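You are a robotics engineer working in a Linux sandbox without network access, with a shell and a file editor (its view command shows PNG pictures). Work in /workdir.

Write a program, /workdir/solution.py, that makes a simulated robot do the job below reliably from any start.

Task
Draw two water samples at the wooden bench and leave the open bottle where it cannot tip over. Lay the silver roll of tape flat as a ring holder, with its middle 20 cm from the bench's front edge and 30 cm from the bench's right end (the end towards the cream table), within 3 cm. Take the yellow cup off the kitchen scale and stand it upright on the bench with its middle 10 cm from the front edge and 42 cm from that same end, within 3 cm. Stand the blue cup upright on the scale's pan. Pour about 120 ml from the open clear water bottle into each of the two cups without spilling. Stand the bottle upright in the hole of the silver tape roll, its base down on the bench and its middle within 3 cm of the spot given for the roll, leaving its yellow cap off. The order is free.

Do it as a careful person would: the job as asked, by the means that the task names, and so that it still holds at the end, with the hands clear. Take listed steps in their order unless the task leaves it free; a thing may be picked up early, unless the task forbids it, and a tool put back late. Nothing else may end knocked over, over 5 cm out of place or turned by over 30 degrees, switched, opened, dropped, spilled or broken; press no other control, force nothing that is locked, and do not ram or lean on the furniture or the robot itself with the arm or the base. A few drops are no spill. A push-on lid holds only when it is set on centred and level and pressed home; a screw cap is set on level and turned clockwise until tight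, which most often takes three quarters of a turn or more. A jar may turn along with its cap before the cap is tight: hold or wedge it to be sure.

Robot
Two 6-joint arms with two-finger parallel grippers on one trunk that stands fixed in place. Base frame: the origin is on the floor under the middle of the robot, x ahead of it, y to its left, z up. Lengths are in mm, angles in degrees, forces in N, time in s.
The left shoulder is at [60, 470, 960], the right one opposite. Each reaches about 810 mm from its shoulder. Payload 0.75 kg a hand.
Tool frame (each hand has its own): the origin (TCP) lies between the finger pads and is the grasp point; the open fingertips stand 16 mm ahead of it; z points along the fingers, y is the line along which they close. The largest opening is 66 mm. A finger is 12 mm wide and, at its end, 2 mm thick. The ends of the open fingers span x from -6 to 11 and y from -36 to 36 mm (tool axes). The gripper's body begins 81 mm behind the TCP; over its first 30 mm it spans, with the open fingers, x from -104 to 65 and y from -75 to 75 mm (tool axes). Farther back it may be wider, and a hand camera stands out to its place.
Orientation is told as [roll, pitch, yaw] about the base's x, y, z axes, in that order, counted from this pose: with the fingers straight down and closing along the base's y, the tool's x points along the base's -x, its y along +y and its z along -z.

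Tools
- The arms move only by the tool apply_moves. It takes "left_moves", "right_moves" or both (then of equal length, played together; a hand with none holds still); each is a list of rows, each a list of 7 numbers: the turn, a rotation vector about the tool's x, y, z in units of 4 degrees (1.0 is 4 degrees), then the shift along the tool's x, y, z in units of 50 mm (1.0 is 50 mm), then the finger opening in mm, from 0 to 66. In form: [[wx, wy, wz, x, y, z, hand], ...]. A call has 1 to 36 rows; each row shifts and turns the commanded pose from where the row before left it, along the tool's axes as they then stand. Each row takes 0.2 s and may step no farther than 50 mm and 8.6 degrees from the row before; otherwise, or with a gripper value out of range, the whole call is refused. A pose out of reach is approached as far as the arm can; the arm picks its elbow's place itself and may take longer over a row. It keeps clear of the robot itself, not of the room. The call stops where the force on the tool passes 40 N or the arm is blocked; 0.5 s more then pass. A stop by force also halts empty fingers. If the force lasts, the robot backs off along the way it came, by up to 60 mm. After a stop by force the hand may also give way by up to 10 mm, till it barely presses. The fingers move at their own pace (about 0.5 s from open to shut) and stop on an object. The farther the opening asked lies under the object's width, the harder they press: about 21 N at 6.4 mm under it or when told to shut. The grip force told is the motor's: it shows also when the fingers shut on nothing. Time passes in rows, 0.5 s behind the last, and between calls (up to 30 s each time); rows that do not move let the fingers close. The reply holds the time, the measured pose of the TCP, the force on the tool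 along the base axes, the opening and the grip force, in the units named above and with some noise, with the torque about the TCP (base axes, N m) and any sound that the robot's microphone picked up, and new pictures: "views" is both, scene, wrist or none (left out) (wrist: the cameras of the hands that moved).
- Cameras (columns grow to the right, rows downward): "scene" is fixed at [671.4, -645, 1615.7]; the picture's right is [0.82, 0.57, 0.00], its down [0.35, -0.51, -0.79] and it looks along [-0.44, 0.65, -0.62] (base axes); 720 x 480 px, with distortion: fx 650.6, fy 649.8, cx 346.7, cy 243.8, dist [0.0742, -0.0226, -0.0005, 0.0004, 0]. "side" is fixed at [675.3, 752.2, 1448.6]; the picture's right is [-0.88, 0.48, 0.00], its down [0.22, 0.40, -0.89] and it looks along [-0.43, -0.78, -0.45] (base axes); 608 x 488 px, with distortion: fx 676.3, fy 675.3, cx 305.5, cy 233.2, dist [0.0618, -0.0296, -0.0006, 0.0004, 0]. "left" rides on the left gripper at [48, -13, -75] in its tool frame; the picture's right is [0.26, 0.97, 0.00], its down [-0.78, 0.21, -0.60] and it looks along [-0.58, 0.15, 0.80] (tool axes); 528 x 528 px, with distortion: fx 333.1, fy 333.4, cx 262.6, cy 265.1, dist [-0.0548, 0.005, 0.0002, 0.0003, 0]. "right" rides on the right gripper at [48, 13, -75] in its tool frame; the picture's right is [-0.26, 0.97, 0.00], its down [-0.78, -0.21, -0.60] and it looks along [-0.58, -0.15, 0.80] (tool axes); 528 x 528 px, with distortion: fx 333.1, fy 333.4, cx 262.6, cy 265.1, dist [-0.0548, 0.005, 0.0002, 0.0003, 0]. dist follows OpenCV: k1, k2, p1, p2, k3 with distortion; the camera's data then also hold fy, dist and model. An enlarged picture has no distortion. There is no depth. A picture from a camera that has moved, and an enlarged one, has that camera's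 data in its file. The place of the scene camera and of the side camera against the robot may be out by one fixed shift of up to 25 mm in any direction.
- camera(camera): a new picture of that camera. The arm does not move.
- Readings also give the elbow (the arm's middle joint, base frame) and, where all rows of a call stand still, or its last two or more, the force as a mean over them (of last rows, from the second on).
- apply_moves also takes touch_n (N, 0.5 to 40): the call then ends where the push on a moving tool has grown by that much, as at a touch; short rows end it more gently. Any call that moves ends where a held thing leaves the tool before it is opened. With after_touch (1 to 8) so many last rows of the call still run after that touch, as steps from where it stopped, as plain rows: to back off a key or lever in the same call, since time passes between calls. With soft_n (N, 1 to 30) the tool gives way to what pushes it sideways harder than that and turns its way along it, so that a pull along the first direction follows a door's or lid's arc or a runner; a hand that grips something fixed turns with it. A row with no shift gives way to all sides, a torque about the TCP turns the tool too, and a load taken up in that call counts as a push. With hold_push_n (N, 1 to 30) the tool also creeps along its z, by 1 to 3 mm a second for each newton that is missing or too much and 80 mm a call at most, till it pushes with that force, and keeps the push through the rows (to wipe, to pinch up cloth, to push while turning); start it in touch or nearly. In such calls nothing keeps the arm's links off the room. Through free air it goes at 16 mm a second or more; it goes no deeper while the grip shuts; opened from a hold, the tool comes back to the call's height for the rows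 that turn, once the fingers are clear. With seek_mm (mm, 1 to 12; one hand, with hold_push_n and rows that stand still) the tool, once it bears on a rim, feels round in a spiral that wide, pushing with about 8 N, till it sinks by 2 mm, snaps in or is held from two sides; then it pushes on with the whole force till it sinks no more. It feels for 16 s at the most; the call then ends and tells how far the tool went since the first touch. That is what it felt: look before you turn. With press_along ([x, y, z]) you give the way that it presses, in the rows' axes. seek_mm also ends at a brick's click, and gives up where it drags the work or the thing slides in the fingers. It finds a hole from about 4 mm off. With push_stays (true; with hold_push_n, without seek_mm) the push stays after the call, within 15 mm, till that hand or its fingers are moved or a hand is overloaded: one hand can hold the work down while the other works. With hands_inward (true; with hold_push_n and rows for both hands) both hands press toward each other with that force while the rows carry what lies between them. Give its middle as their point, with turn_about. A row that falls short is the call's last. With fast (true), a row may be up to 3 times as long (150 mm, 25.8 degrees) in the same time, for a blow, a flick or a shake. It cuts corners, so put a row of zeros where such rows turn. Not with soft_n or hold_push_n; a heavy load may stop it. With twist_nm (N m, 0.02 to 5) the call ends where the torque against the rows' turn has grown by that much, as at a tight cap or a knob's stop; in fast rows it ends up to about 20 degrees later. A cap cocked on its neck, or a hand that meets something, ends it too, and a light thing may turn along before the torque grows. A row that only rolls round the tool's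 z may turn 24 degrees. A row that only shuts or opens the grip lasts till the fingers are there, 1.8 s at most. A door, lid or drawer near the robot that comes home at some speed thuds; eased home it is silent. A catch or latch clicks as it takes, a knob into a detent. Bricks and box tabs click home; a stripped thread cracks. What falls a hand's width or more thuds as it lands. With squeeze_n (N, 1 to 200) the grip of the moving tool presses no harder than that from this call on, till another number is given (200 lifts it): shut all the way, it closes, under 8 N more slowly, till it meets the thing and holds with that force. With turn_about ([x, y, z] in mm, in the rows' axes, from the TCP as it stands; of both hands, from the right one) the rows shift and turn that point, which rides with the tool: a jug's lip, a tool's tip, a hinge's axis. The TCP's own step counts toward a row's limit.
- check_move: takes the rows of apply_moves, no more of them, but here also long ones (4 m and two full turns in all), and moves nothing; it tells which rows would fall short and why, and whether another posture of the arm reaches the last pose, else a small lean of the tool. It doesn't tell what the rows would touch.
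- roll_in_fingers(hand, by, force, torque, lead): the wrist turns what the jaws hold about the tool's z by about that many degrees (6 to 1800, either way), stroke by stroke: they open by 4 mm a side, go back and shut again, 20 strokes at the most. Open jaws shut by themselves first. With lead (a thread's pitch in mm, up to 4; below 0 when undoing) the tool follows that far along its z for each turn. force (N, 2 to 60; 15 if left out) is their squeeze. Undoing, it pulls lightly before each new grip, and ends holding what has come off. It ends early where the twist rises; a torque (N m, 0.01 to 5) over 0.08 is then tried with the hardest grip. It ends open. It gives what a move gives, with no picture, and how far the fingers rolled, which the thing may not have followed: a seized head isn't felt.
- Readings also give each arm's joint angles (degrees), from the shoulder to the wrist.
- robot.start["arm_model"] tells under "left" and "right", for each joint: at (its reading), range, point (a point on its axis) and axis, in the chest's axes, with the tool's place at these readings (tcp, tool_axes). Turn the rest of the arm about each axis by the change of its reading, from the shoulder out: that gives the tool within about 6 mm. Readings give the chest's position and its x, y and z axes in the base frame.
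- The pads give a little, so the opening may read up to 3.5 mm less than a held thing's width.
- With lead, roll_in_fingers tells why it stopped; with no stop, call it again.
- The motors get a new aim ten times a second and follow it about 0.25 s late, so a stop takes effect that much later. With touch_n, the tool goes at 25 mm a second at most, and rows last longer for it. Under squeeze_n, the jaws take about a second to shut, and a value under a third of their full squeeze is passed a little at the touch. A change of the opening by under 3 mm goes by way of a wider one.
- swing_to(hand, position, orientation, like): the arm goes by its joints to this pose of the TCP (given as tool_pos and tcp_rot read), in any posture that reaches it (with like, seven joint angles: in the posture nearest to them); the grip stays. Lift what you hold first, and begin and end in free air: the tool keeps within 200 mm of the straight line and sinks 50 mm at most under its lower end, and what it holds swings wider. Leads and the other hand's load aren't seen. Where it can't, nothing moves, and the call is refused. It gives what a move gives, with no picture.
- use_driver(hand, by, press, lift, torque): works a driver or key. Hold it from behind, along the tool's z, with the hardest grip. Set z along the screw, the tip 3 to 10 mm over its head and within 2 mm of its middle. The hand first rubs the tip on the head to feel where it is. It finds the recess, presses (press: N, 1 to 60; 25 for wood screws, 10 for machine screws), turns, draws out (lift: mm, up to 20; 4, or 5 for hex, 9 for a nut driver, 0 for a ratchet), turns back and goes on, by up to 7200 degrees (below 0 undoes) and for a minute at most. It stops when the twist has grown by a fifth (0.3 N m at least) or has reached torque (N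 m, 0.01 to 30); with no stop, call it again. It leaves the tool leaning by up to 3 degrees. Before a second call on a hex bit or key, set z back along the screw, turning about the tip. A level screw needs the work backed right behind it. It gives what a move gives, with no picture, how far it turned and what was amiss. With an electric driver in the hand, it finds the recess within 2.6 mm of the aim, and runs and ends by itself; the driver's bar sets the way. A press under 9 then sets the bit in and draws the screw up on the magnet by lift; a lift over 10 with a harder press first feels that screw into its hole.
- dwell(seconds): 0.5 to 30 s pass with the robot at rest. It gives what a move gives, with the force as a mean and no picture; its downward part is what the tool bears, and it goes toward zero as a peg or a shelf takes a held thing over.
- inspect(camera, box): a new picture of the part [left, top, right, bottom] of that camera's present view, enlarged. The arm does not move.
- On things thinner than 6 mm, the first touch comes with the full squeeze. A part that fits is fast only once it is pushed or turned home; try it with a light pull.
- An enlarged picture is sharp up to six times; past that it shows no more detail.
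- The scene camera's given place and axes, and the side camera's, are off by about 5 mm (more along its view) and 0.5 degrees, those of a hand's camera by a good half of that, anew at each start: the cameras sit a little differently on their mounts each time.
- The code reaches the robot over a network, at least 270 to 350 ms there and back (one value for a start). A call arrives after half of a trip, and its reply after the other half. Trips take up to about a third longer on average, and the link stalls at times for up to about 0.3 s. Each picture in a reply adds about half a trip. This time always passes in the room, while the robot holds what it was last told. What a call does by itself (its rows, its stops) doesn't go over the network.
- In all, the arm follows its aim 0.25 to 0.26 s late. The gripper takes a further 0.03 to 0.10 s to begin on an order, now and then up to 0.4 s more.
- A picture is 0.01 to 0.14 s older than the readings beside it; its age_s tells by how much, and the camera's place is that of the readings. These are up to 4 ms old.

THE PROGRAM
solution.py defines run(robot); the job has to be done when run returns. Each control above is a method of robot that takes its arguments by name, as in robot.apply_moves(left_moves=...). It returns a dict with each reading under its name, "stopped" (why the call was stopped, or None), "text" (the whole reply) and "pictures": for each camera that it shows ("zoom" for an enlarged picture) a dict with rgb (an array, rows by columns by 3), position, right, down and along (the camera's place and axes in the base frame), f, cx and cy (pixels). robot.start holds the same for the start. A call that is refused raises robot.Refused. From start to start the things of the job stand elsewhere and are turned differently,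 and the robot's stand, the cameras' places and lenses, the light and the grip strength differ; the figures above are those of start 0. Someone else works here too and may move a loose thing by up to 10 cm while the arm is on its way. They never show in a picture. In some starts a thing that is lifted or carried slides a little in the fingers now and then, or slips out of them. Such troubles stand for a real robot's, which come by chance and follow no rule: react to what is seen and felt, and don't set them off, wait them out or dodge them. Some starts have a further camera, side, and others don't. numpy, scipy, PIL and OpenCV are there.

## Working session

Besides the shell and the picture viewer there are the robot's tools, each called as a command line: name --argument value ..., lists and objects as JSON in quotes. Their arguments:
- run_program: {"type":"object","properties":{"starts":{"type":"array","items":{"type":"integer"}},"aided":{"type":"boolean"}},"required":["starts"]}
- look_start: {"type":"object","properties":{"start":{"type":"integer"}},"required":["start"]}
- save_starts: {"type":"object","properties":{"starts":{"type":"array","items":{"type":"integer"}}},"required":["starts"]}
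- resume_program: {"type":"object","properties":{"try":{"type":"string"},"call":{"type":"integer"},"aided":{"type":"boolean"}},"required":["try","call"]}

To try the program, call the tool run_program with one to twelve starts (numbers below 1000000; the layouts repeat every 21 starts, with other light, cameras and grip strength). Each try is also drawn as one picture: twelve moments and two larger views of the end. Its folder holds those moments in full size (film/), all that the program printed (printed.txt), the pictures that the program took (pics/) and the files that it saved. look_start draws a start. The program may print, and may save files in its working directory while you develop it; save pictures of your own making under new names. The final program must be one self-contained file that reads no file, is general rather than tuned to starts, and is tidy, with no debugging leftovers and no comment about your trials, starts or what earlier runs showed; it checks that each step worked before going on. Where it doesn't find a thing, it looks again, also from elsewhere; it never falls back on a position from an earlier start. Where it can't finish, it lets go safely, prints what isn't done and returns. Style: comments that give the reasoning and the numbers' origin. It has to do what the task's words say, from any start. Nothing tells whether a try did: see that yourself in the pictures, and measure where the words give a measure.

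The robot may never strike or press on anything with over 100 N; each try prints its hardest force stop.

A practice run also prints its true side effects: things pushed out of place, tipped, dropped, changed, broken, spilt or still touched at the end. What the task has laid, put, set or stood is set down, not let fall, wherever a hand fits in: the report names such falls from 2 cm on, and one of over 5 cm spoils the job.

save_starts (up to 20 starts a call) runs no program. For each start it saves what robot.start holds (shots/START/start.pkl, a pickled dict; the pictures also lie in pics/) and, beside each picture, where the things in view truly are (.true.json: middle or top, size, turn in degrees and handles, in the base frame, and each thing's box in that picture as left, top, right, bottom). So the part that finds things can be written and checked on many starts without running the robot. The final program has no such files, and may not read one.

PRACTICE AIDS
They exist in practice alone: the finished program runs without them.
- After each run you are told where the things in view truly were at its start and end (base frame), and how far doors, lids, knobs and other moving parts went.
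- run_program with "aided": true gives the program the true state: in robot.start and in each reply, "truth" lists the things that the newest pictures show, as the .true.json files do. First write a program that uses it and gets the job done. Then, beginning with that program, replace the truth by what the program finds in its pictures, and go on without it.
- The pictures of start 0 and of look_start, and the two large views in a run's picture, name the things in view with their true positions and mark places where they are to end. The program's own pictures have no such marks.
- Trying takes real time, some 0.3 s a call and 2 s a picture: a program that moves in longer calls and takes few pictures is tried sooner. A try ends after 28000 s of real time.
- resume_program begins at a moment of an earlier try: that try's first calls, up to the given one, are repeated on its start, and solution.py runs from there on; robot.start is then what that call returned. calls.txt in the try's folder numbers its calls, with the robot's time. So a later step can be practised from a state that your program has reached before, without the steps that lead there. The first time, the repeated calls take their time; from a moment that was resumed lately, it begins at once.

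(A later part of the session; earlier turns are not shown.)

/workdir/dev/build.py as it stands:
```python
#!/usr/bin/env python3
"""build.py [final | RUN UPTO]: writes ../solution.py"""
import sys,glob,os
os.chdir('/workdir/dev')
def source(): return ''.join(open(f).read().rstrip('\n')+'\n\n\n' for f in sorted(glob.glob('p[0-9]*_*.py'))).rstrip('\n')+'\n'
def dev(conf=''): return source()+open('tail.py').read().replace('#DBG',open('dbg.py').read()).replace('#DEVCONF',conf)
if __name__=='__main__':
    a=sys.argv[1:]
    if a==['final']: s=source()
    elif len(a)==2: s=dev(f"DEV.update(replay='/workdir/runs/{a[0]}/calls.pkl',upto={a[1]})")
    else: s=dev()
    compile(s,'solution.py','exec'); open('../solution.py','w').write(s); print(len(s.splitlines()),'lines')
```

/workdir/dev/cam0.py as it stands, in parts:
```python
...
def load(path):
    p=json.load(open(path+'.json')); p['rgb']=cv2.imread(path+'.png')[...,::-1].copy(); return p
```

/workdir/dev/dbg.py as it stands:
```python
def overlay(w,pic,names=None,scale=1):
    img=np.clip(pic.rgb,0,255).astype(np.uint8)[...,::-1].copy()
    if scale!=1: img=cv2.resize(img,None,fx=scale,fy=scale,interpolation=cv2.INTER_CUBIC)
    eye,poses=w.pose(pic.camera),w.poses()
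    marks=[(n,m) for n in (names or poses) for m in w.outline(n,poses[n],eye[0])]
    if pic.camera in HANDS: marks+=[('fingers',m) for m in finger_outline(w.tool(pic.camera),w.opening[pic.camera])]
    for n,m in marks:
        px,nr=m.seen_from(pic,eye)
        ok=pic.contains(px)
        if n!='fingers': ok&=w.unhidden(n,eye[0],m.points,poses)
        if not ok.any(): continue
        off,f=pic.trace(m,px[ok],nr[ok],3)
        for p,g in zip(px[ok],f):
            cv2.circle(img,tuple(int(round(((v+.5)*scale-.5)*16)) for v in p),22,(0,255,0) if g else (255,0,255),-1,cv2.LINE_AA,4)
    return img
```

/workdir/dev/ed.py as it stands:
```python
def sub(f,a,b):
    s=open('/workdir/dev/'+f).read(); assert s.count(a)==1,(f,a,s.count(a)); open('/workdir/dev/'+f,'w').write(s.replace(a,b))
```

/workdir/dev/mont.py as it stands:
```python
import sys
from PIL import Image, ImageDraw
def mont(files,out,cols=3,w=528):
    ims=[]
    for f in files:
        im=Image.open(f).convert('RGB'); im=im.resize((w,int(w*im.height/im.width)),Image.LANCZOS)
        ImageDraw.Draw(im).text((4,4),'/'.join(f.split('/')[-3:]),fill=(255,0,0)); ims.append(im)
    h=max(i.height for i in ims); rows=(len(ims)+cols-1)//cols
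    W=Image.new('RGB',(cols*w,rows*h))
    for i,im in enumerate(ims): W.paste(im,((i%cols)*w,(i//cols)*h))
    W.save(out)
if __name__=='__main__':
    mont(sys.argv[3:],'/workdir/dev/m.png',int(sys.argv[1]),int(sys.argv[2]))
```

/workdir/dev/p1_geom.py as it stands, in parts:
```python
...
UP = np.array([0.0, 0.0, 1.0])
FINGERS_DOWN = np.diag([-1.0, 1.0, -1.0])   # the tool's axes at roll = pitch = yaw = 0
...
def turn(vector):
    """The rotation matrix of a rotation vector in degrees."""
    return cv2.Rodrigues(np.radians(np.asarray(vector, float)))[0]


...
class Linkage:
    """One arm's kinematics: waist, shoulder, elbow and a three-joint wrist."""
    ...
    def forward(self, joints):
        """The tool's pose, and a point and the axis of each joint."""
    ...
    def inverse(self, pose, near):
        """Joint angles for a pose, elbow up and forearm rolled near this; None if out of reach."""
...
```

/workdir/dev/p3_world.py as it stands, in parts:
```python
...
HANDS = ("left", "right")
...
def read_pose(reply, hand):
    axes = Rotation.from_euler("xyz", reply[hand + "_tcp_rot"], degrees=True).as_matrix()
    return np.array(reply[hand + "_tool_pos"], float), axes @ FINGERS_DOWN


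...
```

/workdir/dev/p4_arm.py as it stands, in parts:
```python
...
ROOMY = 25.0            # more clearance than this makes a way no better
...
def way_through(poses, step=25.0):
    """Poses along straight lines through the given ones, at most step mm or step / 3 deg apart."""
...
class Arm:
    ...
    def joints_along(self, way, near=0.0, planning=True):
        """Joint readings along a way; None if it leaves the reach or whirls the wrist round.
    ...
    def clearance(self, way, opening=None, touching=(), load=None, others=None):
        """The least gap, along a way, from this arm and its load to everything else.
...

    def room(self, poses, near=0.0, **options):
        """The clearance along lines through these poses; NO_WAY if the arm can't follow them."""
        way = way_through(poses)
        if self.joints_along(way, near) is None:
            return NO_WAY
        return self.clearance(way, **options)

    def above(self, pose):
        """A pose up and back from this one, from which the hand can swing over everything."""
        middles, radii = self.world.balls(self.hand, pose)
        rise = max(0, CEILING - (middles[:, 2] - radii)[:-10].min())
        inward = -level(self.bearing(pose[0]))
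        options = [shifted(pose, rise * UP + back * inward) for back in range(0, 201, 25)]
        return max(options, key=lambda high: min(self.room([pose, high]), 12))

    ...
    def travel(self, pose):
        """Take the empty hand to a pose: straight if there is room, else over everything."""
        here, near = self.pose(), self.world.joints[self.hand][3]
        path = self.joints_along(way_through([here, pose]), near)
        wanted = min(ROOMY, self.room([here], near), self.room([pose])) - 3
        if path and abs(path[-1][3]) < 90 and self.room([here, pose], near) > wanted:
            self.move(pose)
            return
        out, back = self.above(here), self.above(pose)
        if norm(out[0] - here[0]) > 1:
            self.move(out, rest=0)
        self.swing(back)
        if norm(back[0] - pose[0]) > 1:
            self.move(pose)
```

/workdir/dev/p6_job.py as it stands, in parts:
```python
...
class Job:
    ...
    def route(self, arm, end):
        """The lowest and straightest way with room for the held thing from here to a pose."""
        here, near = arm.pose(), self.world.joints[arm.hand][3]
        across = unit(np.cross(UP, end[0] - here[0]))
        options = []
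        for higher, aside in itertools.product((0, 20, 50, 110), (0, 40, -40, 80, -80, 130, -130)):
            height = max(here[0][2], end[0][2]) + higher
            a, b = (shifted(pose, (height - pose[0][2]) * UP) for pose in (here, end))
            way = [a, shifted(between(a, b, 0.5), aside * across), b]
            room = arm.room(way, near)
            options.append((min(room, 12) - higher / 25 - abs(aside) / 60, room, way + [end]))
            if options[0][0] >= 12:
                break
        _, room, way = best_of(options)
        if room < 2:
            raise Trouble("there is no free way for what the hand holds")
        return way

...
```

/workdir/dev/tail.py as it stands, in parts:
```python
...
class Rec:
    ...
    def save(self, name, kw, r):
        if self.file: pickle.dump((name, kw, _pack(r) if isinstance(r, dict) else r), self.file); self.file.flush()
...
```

View /workdir/dev/m.png

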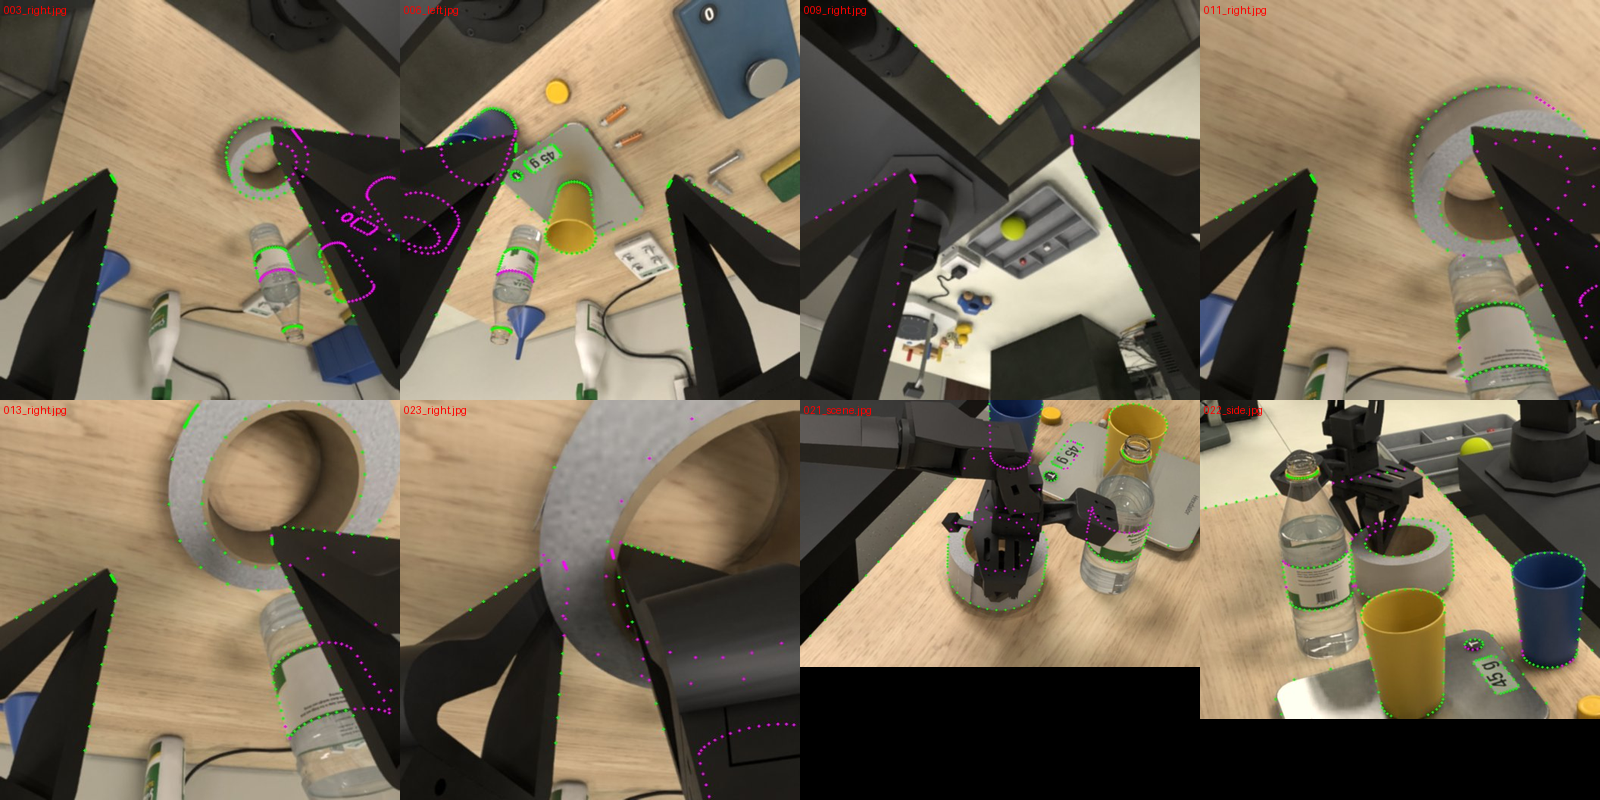

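```bash
cd /workdir; python3 dev/build.py
```

```text
1523 lines
```

run_program --starts '[0]'

```text
start 0: the program ran to its end; ended at 84 s after 35 calls; force stops 0; side effects: none; picture: runs/008_start0/film.png
truly, at the start (base frame, mm): duct tape middle [395.0, -160.0, 924.0], turned -2.0 degrees; side bench top top [623.0, 300.0, 900.0], turned -90.0 degrees; plastic cup middle [498.0, 120.0, 968.0], turned -90.0 degrees; plastic cup middle [340.0, 90.0, 950.0], turned -90.0 degrees; kitchen scale pan top [518.0, 120.0, 918.0], turned -90.0 degrees; full water bottle middle [539.0, -36.0, 1006.0], turned 60.0 degrees; force gauge power button middle [363.0, 441.0, 942.0], slid to -0.0 (shut 0.0, open 2.0); force gauge zero button middle [367.0, 391.0, 942.0], slid to -0.0 (shut 0.0, open 2.0); force gauge anvil middle [456.0, 423.0, 961.0], slid to -0.0 (shut 0.0, open 12.0); force gauge middle [420.0, 420.0, 924.0], turned -86.0 degrees; rechargeable cell middle [421.0, 245.0, 905.0], turned -86.0 degrees; lid middle [350.0, 200.0, 906.0], turned -90.0 degrees; rechargeable cell middle [466.0, 245.0, 905.0], turned -97.0 degrees; bolt middle [590.0, 360.0, 909.0], turned -80.0 degrees; microfibre cloth middle [441.0, 749.0, 903.0]; nut middle [590.0, 295.0, 904.0], turned -30.0 degrees
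truly, at the end (base frame, mm): duct tape middle [500.0, -147.0, 924.0], turned -23.0 degrees; side bench top top [623.0, 300.0, 900.0], turned -90.0 degrees; plastic cup middle [498.0, 120.0, 968.0], turned -90.0 degrees; plastic cup middle [340.0, 90.0, 950.0], turned -90.0 degrees; kitchen scale pan top [518.0, 120.0, 918.0], turned -90.0 degrees; full water bottle middle [539.0, -36.0, 1006.0], turned 60.0 degrees; force gauge zero button middle [367.0, 391.0, 942.0], slid to -0.0 (shut 0.0, open 2.0); lid middle [350.0, 200.0, 906.0], turned -90.0 degrees; kitchen scale tare button middle [414.0, 65.0, 919.0], slid to -0.0 (shut 0.0, open 2.0); rechargeable cell middle [421.0, 245.0, 905.0], turned -86.0 degrees; force gauge anvil middle [456.0, 423.0, 961.0], slid to -0.0 (shut 0.0, open 12.0); force gauge power button middle [363.0, 441.0, 942.0], slid to -0.0 (shut 0.0, open 2.0); rechargeable cell middle [466.0, 245.0, 905.0], turned -97.0 degrees; funnel middle [800.0, -300.0, 962.0], turned -90.0 degrees; force gauge middle [420.0, 420.0, 924.0], turned -86.0 degrees; kitchen scale middle [500.0, 120.0, 909.0], turned -90.0 degrees
truly, parts that move: force gauge power button slides from 0 (shut) to 2 (open) mm: -0 at the start, -0 to -0 on the way, -0 at the end; force gauge zero button slides from 0 (shut) to 2 (open) mm: -0 at the start, -0 to -0 on the way, -0 at the end; force gauge anvil slides from 0 (shut) to 12 (open) mm: -0 at the start, -0 to -0 on the way, -0 at the end; kitchen scale tare button slides from 0 (shut) to 2 (open) mm: -0 at the start, -0 to -0 on the way, -0 at the end
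402, in run
    job.grasp_bottle()
    ~~~~~~~~~~~~~~~~^^
  File "solution.py", line 1474, in g
    r = f(self, *a, **k)
  File "solution.py", line 1320, in grasp_bottle
    arm.travel(self.bottle_way(yaw, down)[0])
    ~~~~~~~~~~^^^^^^^^^^^^^^^^^^^^^^^^^^^^^^^
  File "solution.py", line 1003, in travel
    self.move(out, rest=0)
    ~~~~~~~~~^^^^^^^^^^^^^
  File "solution.py", line 1474, in g
    r = f(self, *a, **k)
  File "solution.py", line 952, in move
    raise Trouble(f"the {self.hand} arm can't reach where it has to go")
<run_path>.Trouble: the right arm can't reach where it has to go
```

```bash
cd /workdir; python3 - <<'E'
import sys; sys.path.insert(0,'/workdir/dev')
from ed import sub
sub('p4_arm.py','''    def room(self, poses, near=0.0, **options):''','''    def room(self, poses, near=0.0, planning=True, **options):''')
sub('p4_arm.py','if self.joints_along(way, near) is None:','if self.joints_along(way, near, planning) is None:')
sub('p4_arm.py','''        return max(options, key=lambda high: min(self.room([pose, high]), 12))''','''        return max(options, key=lambda high: min(self.room([pose, high], planning=False),
                                                 self.room([high]), 12))''')
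sub('p4_arm.py','''        path = self.joints_along(way_through([here, pose]), near)
        wanted = min(ROOMY, self.room([here], near), self.room([pose])) - 3
        if path and abs(path[-1][3]) < 90 and self.room([here, pose], near) > wanted:''','''        way = way_through([here, pose])
        path = self.joints_along(way, near, planning=False)
        if path and abs(path[-1][3]) < 90 and self.clearance(way) > self.clearance([here, pose]) - 3:''')
sub('p6_job.py','room = arm.room(way, near)','room = arm.room(way, near, planning=False)')
E
python3 dev/build.py 008_start0 35
```

```text
1524 lines
```

resume_program --try "008_start0" --call 35

```text
start 0: the program ran to its end; ended at 243 s after 100 calls; force stops 0; side effects: full bottle is still touched; picture: runs/009_start0/film.png
truly, at the start (base frame, mm): duct tape middle [395.0, -160.0, 924.0], turned -2.0 degrees; side bench top top [623.0, 300.0, 900.0], turned -90.0 degrees; plastic cup middle [498.0, 120.0, 968.0], turned -90.0 degrees; plastic cup middle [340.0, 90.0, 950.0], turned -90.0 degrees; kitchen scale pan top [518.0, 120.0, 918.0], turned -90.0 degrees; full water bottle middle [539.0, -36.0, 1006.0], turned 60.0 degrees; force gauge power button middle [363.0, 441.0, 942.0], slid to -0.0 (shut 0.0, open 2.0); force gauge zero button middle [367.0, 391.0, 942.0], slid to -0.0 (shut 0.0, open 2.0); force gauge anvil middle [456.0, 423.0, 961.0], slid to -0.0 (shut 0.0, open 12.0); force gauge middle [420.0, 420.0, 924.0], turned -86.0 degrees; rechargeable cell middle [421.0, 245.0, 905.0], turned -86.0 degrees; lid middle [350.0, 200.0, 906.0], turned -90.0 degrees; rechargeable cell middle [466.0, 245.0, 905.0], turned -97.0 degrees; bolt middle [590.0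, 360.0, 909.0], turned -80.0 degrees; microfibre cloth middle [441.0, 749.0, 903.0]; nut middle [590.0, 295.0, 904.0], turned -30.0 degrees
truly, at the end (base frame, mm): duct tape middle [500.0, -145.0, 924.0], turned -23.0 degrees; side bench top top [623.0, 300.0, 900.0], turned -90.0 degrees; plastic cup middle [498.0, 120.0, 968.0], turned -90.0 degrees; plastic cup middle [340.0, 90.0, 950.0], turned -90.0 degrees; kitchen scale pan top [518.0, 120.0, 918.0], turned -90.0 degrees; full water bottle middle [584.0, 69.0, 1044.0], turned 105.0 degrees; kitchen scale middle [500.0, 120.0, 909.0], turned -90.0 degrees; cell charger front contact spring middle [692.0, 162.0, 932.0], slid to -0.0 (shut 0.0, open 5.0); kitchen scale tare button middle [414.0, 65.0, 919.0], slid to -0.0 (shut 0.0, open 2.0); lid middle [350.0, 200.0, 906.0], turned -90.0 degrees; rechargeable cell middle [421.0, 245.0, 905.0], turned -86.0 degrees; cell charger middle [732.0, 140.0, 920.0], turned -90.0 degrees; rechargeable cell middle [466.0, 245.0, 905.0], turned -97.0 degrees; cell charger back contact spring middle [734.0, 162.0, 932.0], slid to -0.0 (shut 0.0, open 5.0); nut middle [635.0, 275.0, 904.0], turned 70.0 degrees; nut middle [590.0, 295.0, 904.0], turned -30.0 degrees
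truly, parts that move: force gauge power button slides from 0 (shut) to 2 (open) mm: -0 at the start, -0 to -0 on the way, -0 at the end; force gauge zero button slides from 0 (shut) to 2 (open) mm: -0 at the start, -0 to -0 on the way, -0 at the end; force gauge anvil slides from 0 (shut) to 12 (open) mm: -0 at the start, -0 to -0 on the way, -0 at the end; kitchen scale tare button slides from 0 (shut) to 2 (open) mm: -0 at the start, -0 to -0 on the way, -0 at the end; cell charger front contact spring slides from 0 (shut) to 5 (open) mm: -0 at the start, -0 to -0 on the way, -0 at the end; cell charger back contact spring slides from 0 (shut) to 5 (open) mm: -0 at the start, -0 to -0 on the way, -0 at the end
```

```bash
cd /workdir; sed -n '/grasp_bottle/,$p' runs/009_start0/log.txt | sed 's/\.\([] ]\)/\1/g; s/  */ /g; s/tape,yellow,blue,bottle,scale/ALL/' | cut -c1-170 | awk 'NR<42 || /END|mount|STOP|TEXT/ || (NR%5==0)'; cd runs/009_start0; ls pics | tail -5; ls ov | tr '\n' ' '
```

```text
 35 83s >> grasp_bottle
 36 110s move right [ 414 -253 1161]y10d88 err[-9.1 1.5 13.2] 1.7deg q[ 32 17 50 -2 114 11]
 38 116s swing right [ 444 -81 1206]y26d4 err[19.6 3.9 9.5] 1.9deg q[ 56 3 97 83 -29 -80]
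 39 119s move right [ 444 -81 1027]y26d4 err[-17.9 -4.3 -7.7] 1.7deg q[ 56 12 117 44 -44 -32]
 40 119s fit [right] seen 
 40 119s search bottle 0.60 [542.5 -32.4 900 ]
 40 119s fit [right] seen bottle bottle=[540.9 -33.5 900 ] 
 41 124s move right [ 507 -50 1002]y26d4 err[ 6.7 -0.8 -1.1] 0.7deg q[ 51 27 102 38 -40 -29]
 42 124s fit [right] seen 
 42 124s search bottle 0.45 [540.8 -33.6 900 ]
 42 124s fit [right] seen bottle bottle=[542.3 -32.7 900 ] 
 43 127s move right [ 508 -49 1002]y26d4 err[-0.1 0.9 2.4] 0.3deg q[ 51 27 100 40 -39 -30]
 44 129s move right [ 508 -49 1002]y26d4 err[-1.5 1.5 2.2] 0.3deg q[ 51 27 100 39 -40 -30]
 45 130s move right [ 508 -49 1002]y26d4 err[2.2 0.1 0.5] 0.2deg q[ 51 27 101 38 -40 -29]
 46 132s move right [ 520 -44 1002]y26d4 err[-1.9 -1 -3 ] 0.4deg q[ 51 28 98 40 -39 -31]
 47 134s move right [ 520 -44 1002]y26d4 err[ 1.5 -0.6 0.3] 0.5deg q[ 50 29 98 39 -38 -31]
 48 136s move right [ 520 -44 1002]y26d4 err[ 1 -1.8 1.1] 0.5deg q[ 50 29 98 40 -38 -31]
 49 137s move right [ 520 -44 1002]y26d4 err[-1.7 0.1 1 ] 0.6deg q[ 50 29 98 38 -39 -30]
 50 140s move right [ 542 -33 1002]y26d4 err[ 0.1 -0.1 -1.4] 0.2deg q[ 49 32 92 40 -36 -32]
 51 142s grip right 0 -> 59.3
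 52 144s move right [ 541 -34 1020]y26d4 err[15.6 0.5 3.1] 1.1deg q[ 49 32 91 42 -34 -35]
 53 146s move right [ 541 -34 1020]y26d4 err[15.6 0.3 2.8] 1.5deg q[ 49 32 91 43 -34 -36]
 54 148s move right [ 541 -34 1020]y26d4 err[8.5 1.7 1.9] 1.3deg q[ 49 31 91 42 -33 -36]
 57 148s fit [right,scene,side] seen ALL,bench bottle@[100.5 -1.8 15.8] foot[545.5 -31.7 908.3] lean1.2
 57 148s check_hold -> True
 57 148s >> pour yellow
 57 148s >> watch [[403.7 90.9 919 ],[403.3 150.9 919 ],[427.9 91 919 ],[427.5 151 919 ],[ 500 122 1042.5],[ 500 122 1042.5]] [[ 578 67 1041]y59d5,[ 589 61 1035]y58d4,[ 5
 58 155s move left [ 426 153 1100]y-42d85 err[3.7 0.5 0.1] 0.4deg q[ 40 24 50 1 103 1]
 59 155s fit [left] seen bottle,scale bottle@[100.5 -1.8 15.7] foot[549.2 -32.6 912.4] lean1.1
 59 155s search yellow 0.45 [501.8 120.8 918 ]
 59 155s fit [left] seen yellow yellow=[502.4 120.4 918 ] 
 59 155s route -> [[ 543 -34 1041]y26d5,[ 562 16 1041]y43d5,[ 581 66 1041]y59d5,[ 581 66 1041]y59d5]
 60 161s move right [ 581 66 1041]y59d5 err[-20.2 0.7 -2.8] 2.3deg q[ 42 46 54 -70 -19 67]
 64 161s fit [left,right,scene,side] seen ALL,bench bottle@[100.1 -1 16.5] foot[583.5 72.4 957.7] lean2.1
 64 161s check_hold -> True
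 65 172s move right [ 600 53 1021]y55d2 err[-0.9 -6.6 1.2] 0.7deg q[ 40 50 54 -53 -18 -11]
 69 172s fit [left,right,scene,side] seen ALL,bench bottle@[101.6 -0.6 13.8] foot[680.7 8.9 975.6] lean61.0
 69 172s check_hold -> True
 70 178s move right [ 602 54 1022]y56d2 err[3.6 3.8 1.4] 0.6deg q[ 40 51 54 -53 -19 -11]
 71 180s move right [ 602 54 1022]y56d2 err[3.2 3.4 1.5] 0.5deg q[ 40 51 54 -53 -19 -12]
 72 181s move right [ 602 54 1022]y56d2 err[2.3 5 1.4] 0.3deg q[ 40 51 54 -53 -20 -12]
 78 189s move right [ 605 52 1024]y55d2 err[1.6 3.3 0.6] 0.5deg q[ 40 51 54 -53 -20 -18]
 89 196s fit [left] seen yellow,bottle,scale bottle@[101.4 -0.4 14.4] foot[ 694.3 7.5 1000.1] lean74.0
 98 206s move right [ 607 50 1033]y55d1 err[ 3.9 2.8 -0.1] 0.6deg q[ 40 51 53 -51 -19 -30]
109 213s fit [left] seen yellow,bottle,scale bottle@[101.3 -0.3 14.6] foot[ 697.6 4.7 1019.9] lean81.0
118 223s move right [ 608 50 1042]y55d0 err[-1.4 -4.6 0.3] 0.7deg q[ 40 50 52 -52 -19 -35]
129 229s fit [left] seen yellow,bottle,scale bottle@[101.3 -0.1 14.7] foot[ 698 2.9 1037.6] lean85.6
135 242s END cpu 53 tape[ 506.4 -147.3 900 ] yellow[504.7 118.3 918 ] blue[347 88.3 900 ] bottle[593.7 64.4 937.3] scale[507.3 118.1 900 ] bench[ 304.5 -449 900 ]
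135 242s left mount [ 4.7 1.4 -0.6 0 0.1 -0 ] off [ 0.8 0.1 -0.3 -1.4 -2.2 -2.9] give [ 0 -0 -0 -0 -0 -0] base [-1.2 0.8 0.3 0 -0 -0 ]
135 242s right mount [-1.5 3.7 0.6 -0.1 0.2 0.1] off [-0.5 0.5 -0.6 1 -0.9 -0.7] give [ 0 -0.2 0.3 0.1 0.9 -0 ] base [ 0.8 -0.8 2.2 0.1 0.1 -0 ]
156_zoom.png
157_left.json
157_left.png
160_left.json
160_left.png
000_left.jpg 000_right.jpg 000_scene.jpg 000_side.jpg 003_right.jpg 006_left.jpg 009_right.jpg 011_right.jpg 021_scene.jpg 022_side.jpg 023_right.jpg 025_scene.jpg 026_side.jpg 027_right.jpg 035_right.jpg 040_right.jpg 042_right.jpg 055_scene.jpg 056_side.jpg 057_right.jpg 059_left.jpg 061_scene.jpg 062_side.jpg 063_left.jpg 064_right.jpg 066_scene.jpg 067_side.jpg 068_left.jpg 069_right.jpg 077_left.jpg 081_left.jpg 085_left.jpg 089_left.jpg 093_left.jpg 097_left.jpg 101_left.jpg 105_left.jpg 109_left.jpg 113_left.jpg 117_left.jpg 121_left.jpg 125_left.jpg 129_left.jpg 133_left.jpg 135_left.jpg 
```

View /workdir/runs/009_start0/film.png

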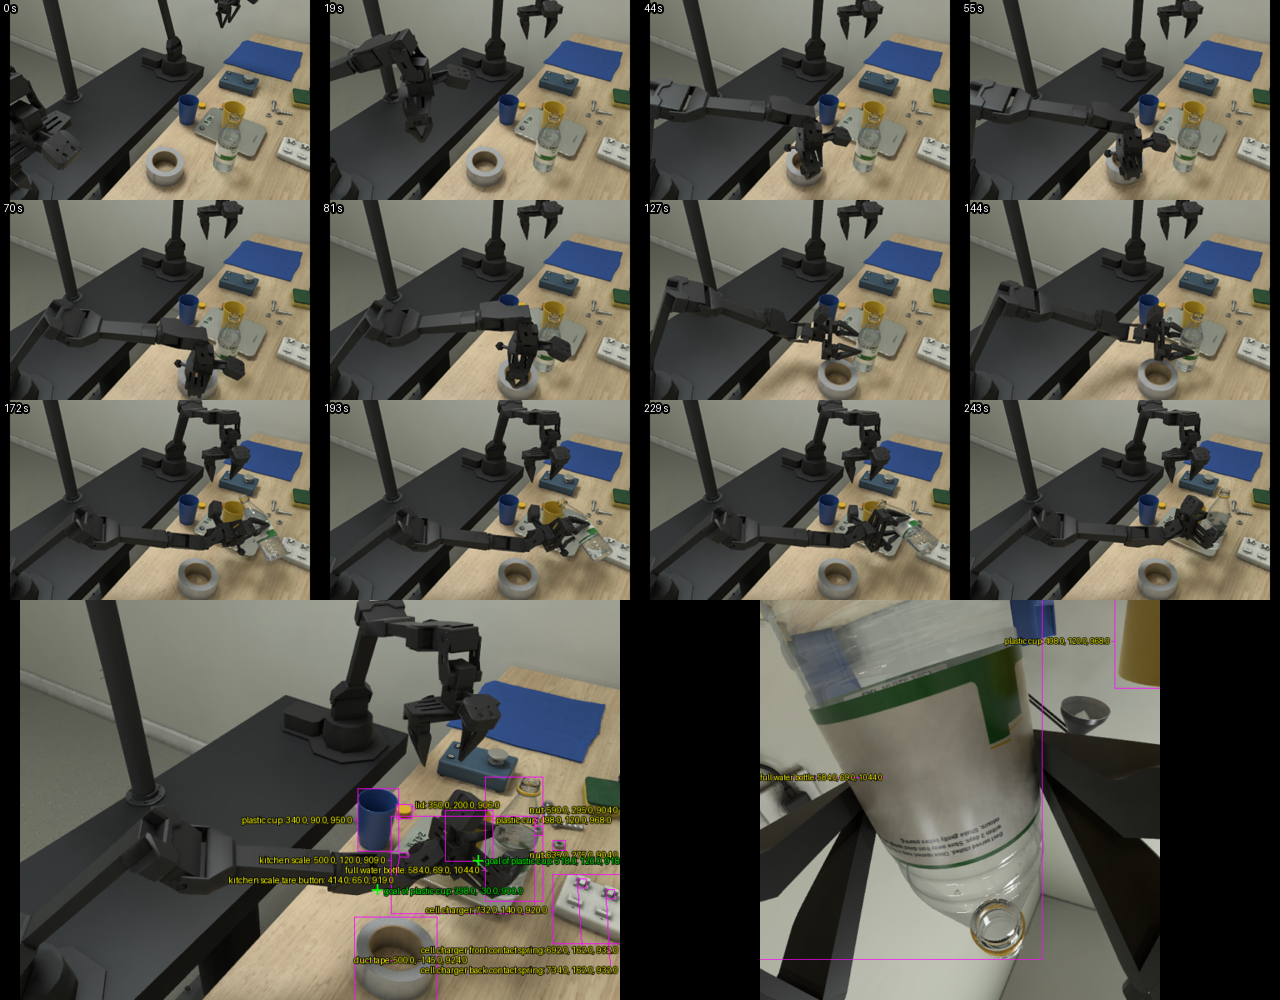

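```bash
cd /workdir/runs/009_start0; grep -E "fit \[left\]" log.txt | sed 's/.*lean//' | tr '\n' ' '; python3 /workdir/dev/mont.py 10 150 $(ls pics/*zoom.png | tail -30); cp /workdir/dev/m.png /tmp/a.png; python3 /workdir/dev/mont.py 3 500 ov/069_right.jpg ov/121_left.jpg ov/067_side.jpg;  python3 - <<'E'
from PIL import Image
a=Image.open('/tmp/a.png'); b=Image.open('/workdir/dev/m.png'); W=Image.new('RGB',(1500,a.height+b.height)); W.paste(a,(0,0)); W.paste(b,(0,a.height)); W.save('/workdir/dev/m.png')
E
```

```text
  0     0s   fit [left] seen fingers     6    21s   fit [left] seen yellow,blue,bottle,scale   1.1  59   155s   fit [left] seen yellow yellow=[502.4 120.4 918. ]   77   185s   fit [left] seen yellow,scale MISSED ['bottle']   68.4 71.9 74.0 76.3 77.6 79.0 79.6 81.0 82.1 83.3 84.1 85.1 85.6 86.9 1.2 
```

View /workdir/dev/m.png

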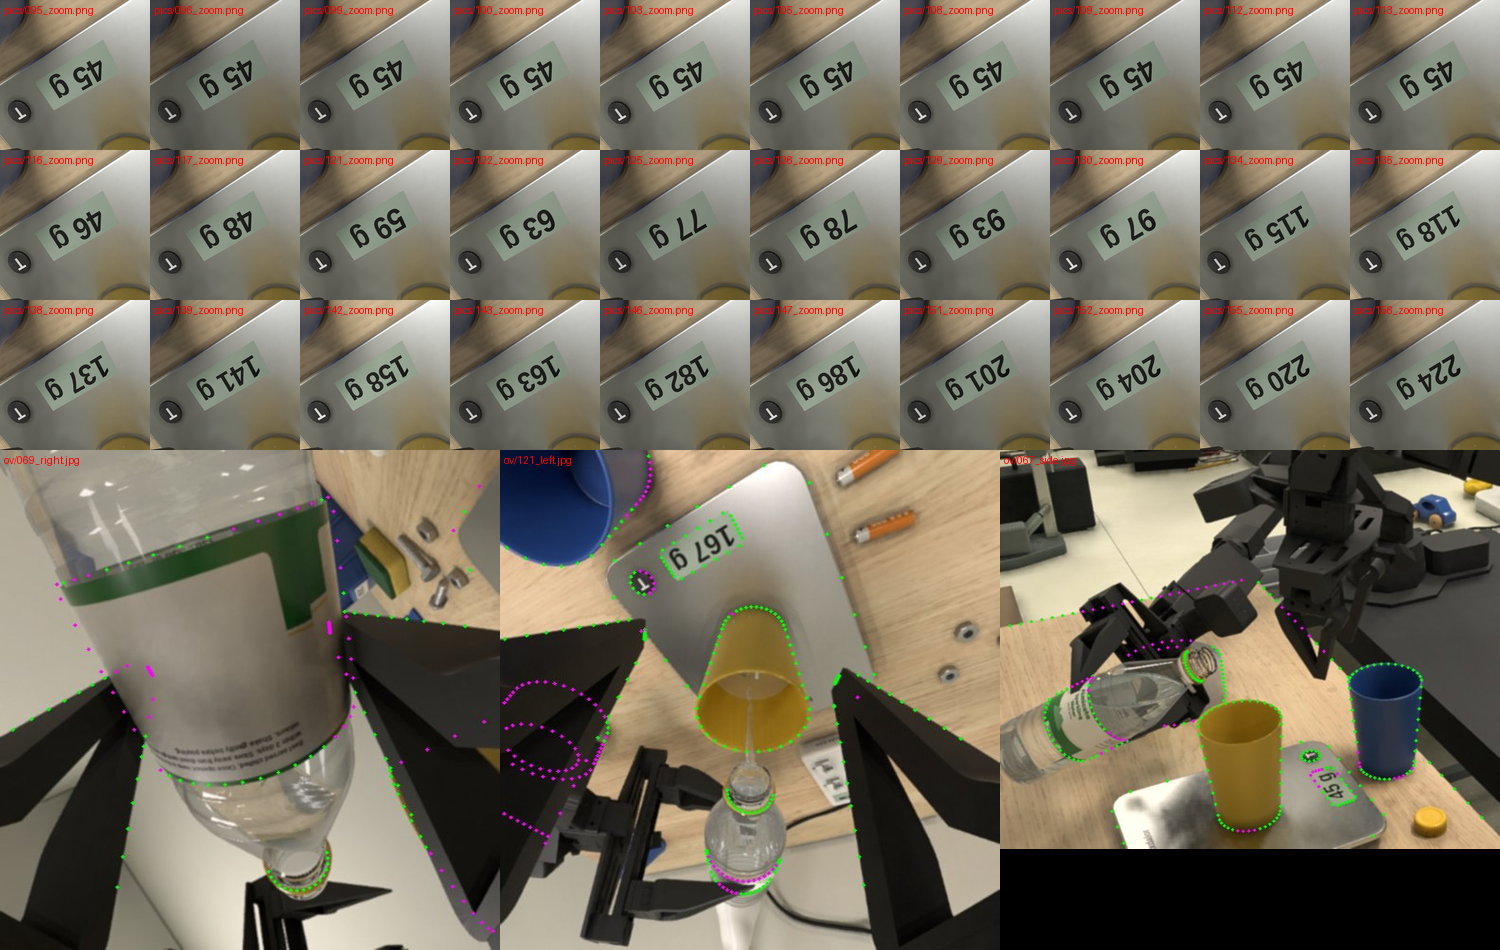

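```bash
cd /workdir/dev
cat > t_lag.py <<'E'
import sys,pickle
exec(open('p1_geom.py').read()+open('p2_vision.py').read()+open('p3_world.py').read())
np.set_printoptions(precision=1,suppress=True,linewidth=200)
def load_log(path):
    out=[]
    with open(path,'rb') as f:
        while True:
            try: out.append(pickle.load(f))
            except EOFError: return out
def lagdata(run):
    L=load_log(f'/workdir/runs/{run}/calls.pkl'); st=L[0][2]; lk={h:Linkage(st,h) for h in HANDS}; cmd={}; q={h:np.array(st[h+'_joint angles'])[Linkage.JOINTS] for h in HANDS}; out=[]
    for n,(name,kw,r) in enumerate(L):
        if not isinstance(r,dict) or 'time_s' not in r or 'right_tool_pos' not in r: continue
        h=None
        if name=='swing_to':
            last=kw['hand']; cmd[last]=(np.array(kw['position']),Rotation.from_euler('xyz',kw['orientation'],degrees=True).as_matrix()@FINGERS_DOWN); continue
        if name=='dwell' and n: h=last
        if name=='apply_moves':
            h='left' if 'left_moves' in kw else 'right'
            p,R=cmd[h]
            for row in kw[h+'_moves']: p=p+R@np.array(row[3:6])*50; R=R@turn(np.array(row[:3])*4)
            cmd[h]=p,R; last=h
        if h:
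            qr=np.array(r[h+'_joint angles'])[Linkage.JOINTS]; qr=lk[h].inverse(read_pose(r,h),qr[3]); qc=lk[h].inverse(cmd[h],qr[3])
            if qc is not None: out.append(dict(n=n,h=h,name=name,qc=qc,qr=qr,dq=qr-q[h],op=r[h+'_opening'],f=np.array(r[h+'_ft_force']),cmd=cmd[h],read=read_pose(r,h),lk=lk[h]))
            q[h]=qr
    return out
if __name__=='__main__':
    for o in lagdata(sys.argv[1]):
        if o['n']<76 or o['n']>125: print(o['n'],o['h'][0],'q',o['qr'][[1,2,4]].round(),'dq',o['dq'],'cmd-read',(o['qc']-o['qr']).round(1),round(o['op']))
E
python3 t_lag.py 009_start0 | sed 's/  */ /g; s/\[ /[/g; s/\.\([] ]\)/\1/g'
```

```text
2 r q [-7 73 112] dq [26.8 12.6 -17.9 0.6 3.5 -17.5] cmd-read [0.2 0 -0.8 0.1 0.3 -0.3] 66
5 l q [2 63 114] dq [35.2 20.9 -27.6 0.3 5 -9.5] cmd-read [0 -0.2 -0.6 0.1 0 -0.1] 66
8 r q [-2 69 116] dq [-8.6 4.2 -3.8 -3.2 3.8 155.1] cmd-read [0 0 -0.8 -0.2 0.3 0.3] 66
10 r q [19 76 85] dq [19.1 21.1 6.7 1.2 -31 -141.9] cmd-read [0.1 -0.2 -0.7 0 -0.1 -0.3] 66
12 r q [20 78 80] dq [-0.4 1.6 2.6 0.4 -5 -1.2] cmd-read [-0.1 -0.4 0.3 0.2 -0.4 -0.2] 48
13 r q [20 80 79] dq [-0.2 -0 1.4 0.3 -0.8 -0.3] cmd-read [0 -0.7 -0.1 -0.1 0 0.2] 48
14 r q [20 80 80] dq [-0 0 -0 -0 0.2 0.2] cmd-read [0.1 -0.9 -0.4 -0.3 0.3 0.4] 48
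15 r q [21 84 74] dq [0.1 0.7 4.3 -0.5 -5.8 0.8] cmd-read [0.1 -0.5 0.3 -0.1 -0.6 -0.1] 48
16 r q [21 85 72] dq [0.1 0.3 1 -0.1 -1.4 -0 ] cmd-read [0 -0.2 -0.1 0.3 -0 -0.7] 48
17 r q [21 85 72] dq [0 -0 0.1 0 -0.1 -0.5] cmd-read [-0 -0.2 -0.2 0.3 0 -0.2] 18
18 r q [21 84 75] dq [0 0 -0.9 -0 2.2 0.1] cmd-read [-0 -0.9 -1.2 0.3 0.5 -0.3] 18
19 r q [21 82 76] dq [-0 0 -1.7 0.3 1.2 -0.1] cmd-read [-0 -1.7 -0.6 0.1 -0.2 -0.2] 18
20 r q [21 83 75] dq [0 -0.1 0.1 -0.2 -0.5 -0 ] cmd-read [-0 -2.4 -0 -0 -0.5 -0.1] 18
24 r q [36 56 86] dq [-5 14.7 -26.7 -0.8 10.5 16.5] cmd-read [0 -0.4 -1.3 -0.2 0.4 0.2] 18
28 r q [38 54 88] dq [-0 2.4 -2.3 -0 1.9 0 ] cmd-read [-0 -0.8 -0.8 0 0.1 0.1] 18
29 r q [38 56 85] dq [0 -0 2.4 -0 -2.9 0 ] cmd-read [0 -1 0.5 0.2 -0.7 0.2] 18
30 r q [38 57 84] dq [-0 0.1 0.5 -0 -0.5 -0 ] cmd-read [0 -1 0.8 0.2 -1 0.2] 18
31 r q [38 57 84] dq [-0 -0.1 0.2 -0 -0.2 0 ] cmd-read [0.1 -0.9 0.8 0.2 -1 0.2] 18
32 r q [38 57 84] dq [0 -0.1 0.1 -0 -0.1 0 ] cmd-read [0 -0.8 0.7 0.3 -0.9 0.2] 48
33 r q [39 41 99] dq [0 1.3 -15.9 0 14.8 -0.1] cmd-read [0 -0.7 -0.2 0.2 -0.3 0.1] 48
34 r q [39 41 99] dq [0 0 -0 -0 0 -0] cmd-read [0 -0.7 -0.1 0.2 -0.3 0.1] 66
36 r q [17 50 114] dq [-0 -22.3 8.9 0.3 15 -0 ] cmd-read [0.2 -2.2 -0.8 -0.1 0.3 0.1] 66
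38 r q [3 97 -29] dq [23.8 -14.1 47.4 85 -142.3 -91.4] cmd-read [0.2 -2 -0.3 0.6 -0.3 -0.9] 66
39 r q [12 117 -44] dq [0.3 8.8 19.9 -39.3 -15.9 48.2] cmd-read [0 -0.2 0.1 -0.5 -0 0.1] 66
41 r q [27 102 -40] dq [-4.9 15.2 -14.7 -5.7 4.2 2.9] cmd-read [-0.1 -0.3 -1 0.2 0.3 -0.4] 66
43 r q [27 100 -39] dq [-0.1 0.3 -2 1.3 0.9 -1.2] cmd-read [-0.2 -0.3 -0.7 -0.4 -0.2 0 ] 66
44 r q [27 100 -40] dq [0 -0 0.1 -0.7 -0.4 0.5] cmd-read [-0.2 -0.6 -0.1 -0.3 -0.4 0.1] 66
45 r q [27 101 -40] dq [-0.1 -0 0.7 -0.4 -0.4 0.5] cmd-read [-0.1 -0.9 -0.1 0.3 -0.3 -0.3] 66
46 r q [28 98 -39] dq [-0.5 0.9 -2.7 1.4 1.4 -1.4] cmd-read [-0.3 -0.2 -0.8 -0.4 -0 -0 ] 66
47 r q [29 98 -38] dq [-0.3 0.6 -0.5 -0.9 0.6 0.1] cmd-read [-0.1 -0.2 -0.8 -0.1 -0.4 0.1] 66
48 r q [29 98 -38] dq [0 0.1 -0.3 0.8 -0.1 -0.3] cmd-read [0 -0.4 -0.7 -0.7 -0.6 0.4] 66
49 r q [29 98 -39] dq [0.1 0.1 -0 -1.2 -0.7 0.9] cmd-read [0.1 -0.5 -0.5 -0 -0.2 -0.1] 66
50 r q [32 92 -36] dq [-1.1 3.2 -5.9 1.5 3 -2.3] cmd-read [-0 -0.3 -0.8 -0.1 0.2 -0.2] 66
51 r q [32 92 -36] dq [-0.1 0 -0.2 -0.1 0.3 -0.1] cmd-read [0.1 -0.4 -0.6 -0 -0.1 -0.1] 59
52 r q [32 91 -34] dq [-0 -0.1 -0.7 1.8 1.5 -2.1] cmd-read [0.1 -1.9 -0.6 0.4 0 -0.6] 59
53 r q [32 91 -34] dq [0.1 -0.2 -0 1 0.3 -0.8] cmd-read [0.1 -3.1 -0.7 -0.2 -0.1 -0.5] 59
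54 r q [31 91 -33] dq [0 -0.6 -0.2 -0.2 0.4 -0.6] cmd-read [0.1 -3.8 -0.7 -0.6 -0.6 0.2] 59
58 l q [24 50 103] dq [4.4 22.5 -13.5 1.1 -10.9 10.2] cmd-read [0.1 -0.2 -0.7 0.1 -0.3 0.1] 66
60 r q [46 54 -19] dq [-7.7 15 -36.2 -111.7 14.4 102.6] cmd-read [-0.1 -1 -1.4 -0.3 -0.4 0.7] 59
65 r q [50 54 -19] dq [-1.1 3.7 -0 16.7 0.4 -77.4] cmd-read [0.1 -1.1 -0.4 1.2 -0.5 -1.6] 59
70 r q [51 54 -19] dq [-0 1.3 -0.7 -0.5 -0.6 -0.8] cmd-read [0.1 -1.3 -1.2 -0.2 -0.4 0.1] 59
71 r q [51 54 -19] dq [0 0 -0.1 -0 -0.1 0.1] cmd-read [0.1 -1.8 -0.8 0.1 -0.8 -0.1] 59
72 r q [51 54 -20] dq [0 0.1 0.2 0.2 -0.6 -0.1] cmd-read [0.1 -2.4 -0.5 0.1 -0.6 -0.1] 59
73 r q [51 54 -20] dq [0 -0.1 0.4 1 -0 -0.9] cmd-read [0 -3 -0.6 -0.8 -0.4 0.7] 59
74 r q [51 54 -20] dq [-0.1 -0 -0 -2 -0 -2.1] cmd-read [-0.1 -3.3 -1.1 0.2 -0.2 -0.3] 59
126 r q [50 53 -19] dq [-0.1 -0.2 0.1 -0.6 -0 -0 ] cmd-read [-0 -3.5 -0.9 0.7 0.1 -0.9] 59
130 r q [50 52 -18] dq [-0 -0.1 -0.2 1.1 0.4 -2.3] cmd-read [0.1 -3.2 -1.3 0.2 -0 -0.4] 59
134 r q [48 53 -19] dq [1 -1.1 0.8 -18.3 -0.6 103.4] cmd-read [0.2 -3.6 -1.2 -0.4 0.1 0.9] 59
```

```bash
cd /workdir/dev; cat > t_lag2.py <<'E'
exec(open('t_lag.py').read().split("if __name__")[0])
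np.set_printoptions(precision=3)
from scipy.optimize import least_squares
D=[]
for run in sys.argv[1:]:
    for o in lagdata(run):
        o['load']=0 if o['op']>62 or 30<o['op']<52 else (.25 if 15<o['op']<25 else (.35 if o['op']>52 else .1)); o['run']=run; D.append(o)
for s in (2,4,5):
    st=pickle.load(open(f'/workdir/shots/{s}/start.pkl','rb')); lk={h:Linkage(st,h) for h in HANDS}; q={h:np.array(st[h+'_joint angles'])[Linkage.JOINTS] for h in HANDS}
    for r in pickle.load(open(f'/workdir/runs/005_start{s}/log.pkl','rb')):
        h=r['hand']
        if h in HANDS:
            qr=lk[h].inverse(read_pose(r,h),0); D.append(dict(h=h,qr=qr,qc=lk[h].inverse(r['cmd'],0),dq=qr-q[h],load=0,lk=lk[h],run=f'p{s}',n=0)); q[h]=qr
def tau(o):
    (p,R),pts,ax=o['lk'].forward(o['qr']); t=np.zeros(6)
    for m,x,k in((.8,pts[2],2),(.7,pts[3],3),(.8,p-R[:,2]*110,6),(o['load'],p,6)):
        t[:k]+=(np.cross(x-pts,-9.81e-3*m*UP)*ax).sum(1)[:k]
    return t
T=np.array([tau(o) for o in D]); Y=np.array([o['qc']-o['qr'] for o in D]); DQ=np.array([o['dq'] for o in D])
for j in range(6):
    m=abs(DQ[:,j])>.55; s=np.sign(DQ[m,j]); t=T[m,j]; A=np.c_[-t,s*abs(t),s]
    r=least_squares(lambda x:np.r_[A@x-Y[m,j],.02*x],np.zeros(3),loss='cauchy',f_scale=.15); e=A@r.x-Y[m,j]
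    print(j,m.sum(),'sag,drag,stick',r.x,'tau',t.min().round(1),t.max().round(1),'mad',np.median(abs(e)).round(2),'p90',np.percentile(abs(e),90).round(2))
    if j in(1,2) and len(sys.argv)<3: print('   ',' '.join(f"{t_:.1f}:{y:.1f}" for t_,y in sorted(zip(t[s<0],Y[m,j][s<0]))),'\n   ',' '.join(f"{t_:.1f}:{y:.1f}" for t_,y in sorted(zip(t[s>0],Y[m,j][s>0]))))
E
python3 t_lag2.py 009_start0
```

```text
0 60 sag,drag,stick [0.    0.    0.145] tau 0.0 0.0 mad 0.09 p90 0.19
1 69 sag,drag,stick [0.173 0.042 0.719] tau 1.7 13.7 mad 0.1 p90 0.24
    1.7:-1.1 1.9:-1.0 2.0:-1.2 2.2:-1.3 2.3:-1.2 2.4:-1.2 2.5:-1.4 2.6:-1.5 2.7:-1.3 2.9:-1.1 3.1:-1.4 3.4:-1.3 3.5:-1.4 3.6:-1.5 4.0:-1.5 4.3:-1.5 4.7:-1.8 4.9:-2.0 5.0:-2.0 5.2:-1.9 5.8:-2.0 6.7:-2.0 7.3:-2.2 11.3:-3.8 13.5:-3.6 
    2.0:0.3 2.7:0.3 2.8:0.3 2.8:0.1 3.0:0.2 3.5:0.3 3.6:0.1 3.7:0.3 4.3:0.3 4.4:-0.1 4.6:0.0 5.1:0.0 5.1:0.4 5.1:0.1 5.2:-0.2 5.3:0.1 5.3:-0.0 5.3:0.1 5.4:-0.1 5.4:-0.1 5.5:-0.2 5.9:-0.1 6.0:0.2 6.0:0.1 6.1:0.0 6.4:-0.0 6.8:-0.2 6.9:0.0 6.9:0.0 7.8:-0.6 7.8:-0.2 8.0:-0.5 8.0:-0.4 8.3:-0.2 8.3:-0.3 8.6:-0.2 8.6:-0.2 9.1:-0.3 9.7:-0.7 10.8:-0.4 11.0:-0.8 13.4:-1.0 13.6:-1.1 13.7:-1.3
2 74 sag,drag,stick [ 0.082  0.13  -0.056] tau 3.6 6.7 mad 0.13 p90 0.45
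    3.6:0.1 3.7:-1.1 3.8:-0.9 3.9:-0.7 3.9:-0.8 3.9:-0.8 3.9:-1.2 4.0:-1.3 4.0:-0.7 4.0:-0.8 4.0:-0.6 4.0:-0.8 4.1:-0.8 4.1:-1.0 4.1:-1.1 4.1:-0.9 4.1:-0.6 4.1:-0.7 4.2:-0.7 4.2:-0.8 4.2:-0.8 4.3:-0.7 4.3:-0.8 4.4:-0.2 4.5:-1.2 4.6:-1.0 4.6:-1.2 5.0:-1.2 5.0:-0.6 5.2:-0.8 5.2:-1.3 5.8:-0.6 6.6:-1.2 6.6:-1.4 6.7:-1.4 
    4.1:0.1 4.1:-0.8 4.1:0.2 4.1:-0.1 4.2:0.1 4.2:-0.1 4.2:0.2 4.2:-0.1 4.3:0.3 4.3:0.0 4.3:-0.0 4.4:-0.1 4.4:-0.0 4.4:0.3 4.4:-0.7 4.4:0.2 4.4:0.2 4.5:0.1 4.5:0.2 4.5:0.3 4.5:0.2 4.5:0.3 4.5:0.3 4.5:0.3 4.6:0.1 4.6:0.2 4.6:0.0 4.7:0.3 4.7:0.2 4.7:0.1 4.7:0.2 4.8:0.3 4.8:0.0 4.8:0.2 4.8:0.3 4.8:0.3 5.0:-0.3 5.2:0.5 6.6:-1.2
3 64 sag,drag,stick [0.043 0.358 0.128] tau -0.4 0.4 mad 0.22 p90 0.96
4 81 sag,drag,stick [ 0.324 -0.047  0.357] tau -0.0 1.1 mad 0.17 p90 0.44
5 90 sag,drag,stick [0.   0.   0.26] tau -0.0 0.0 mad 0.24 p90 0.74
```

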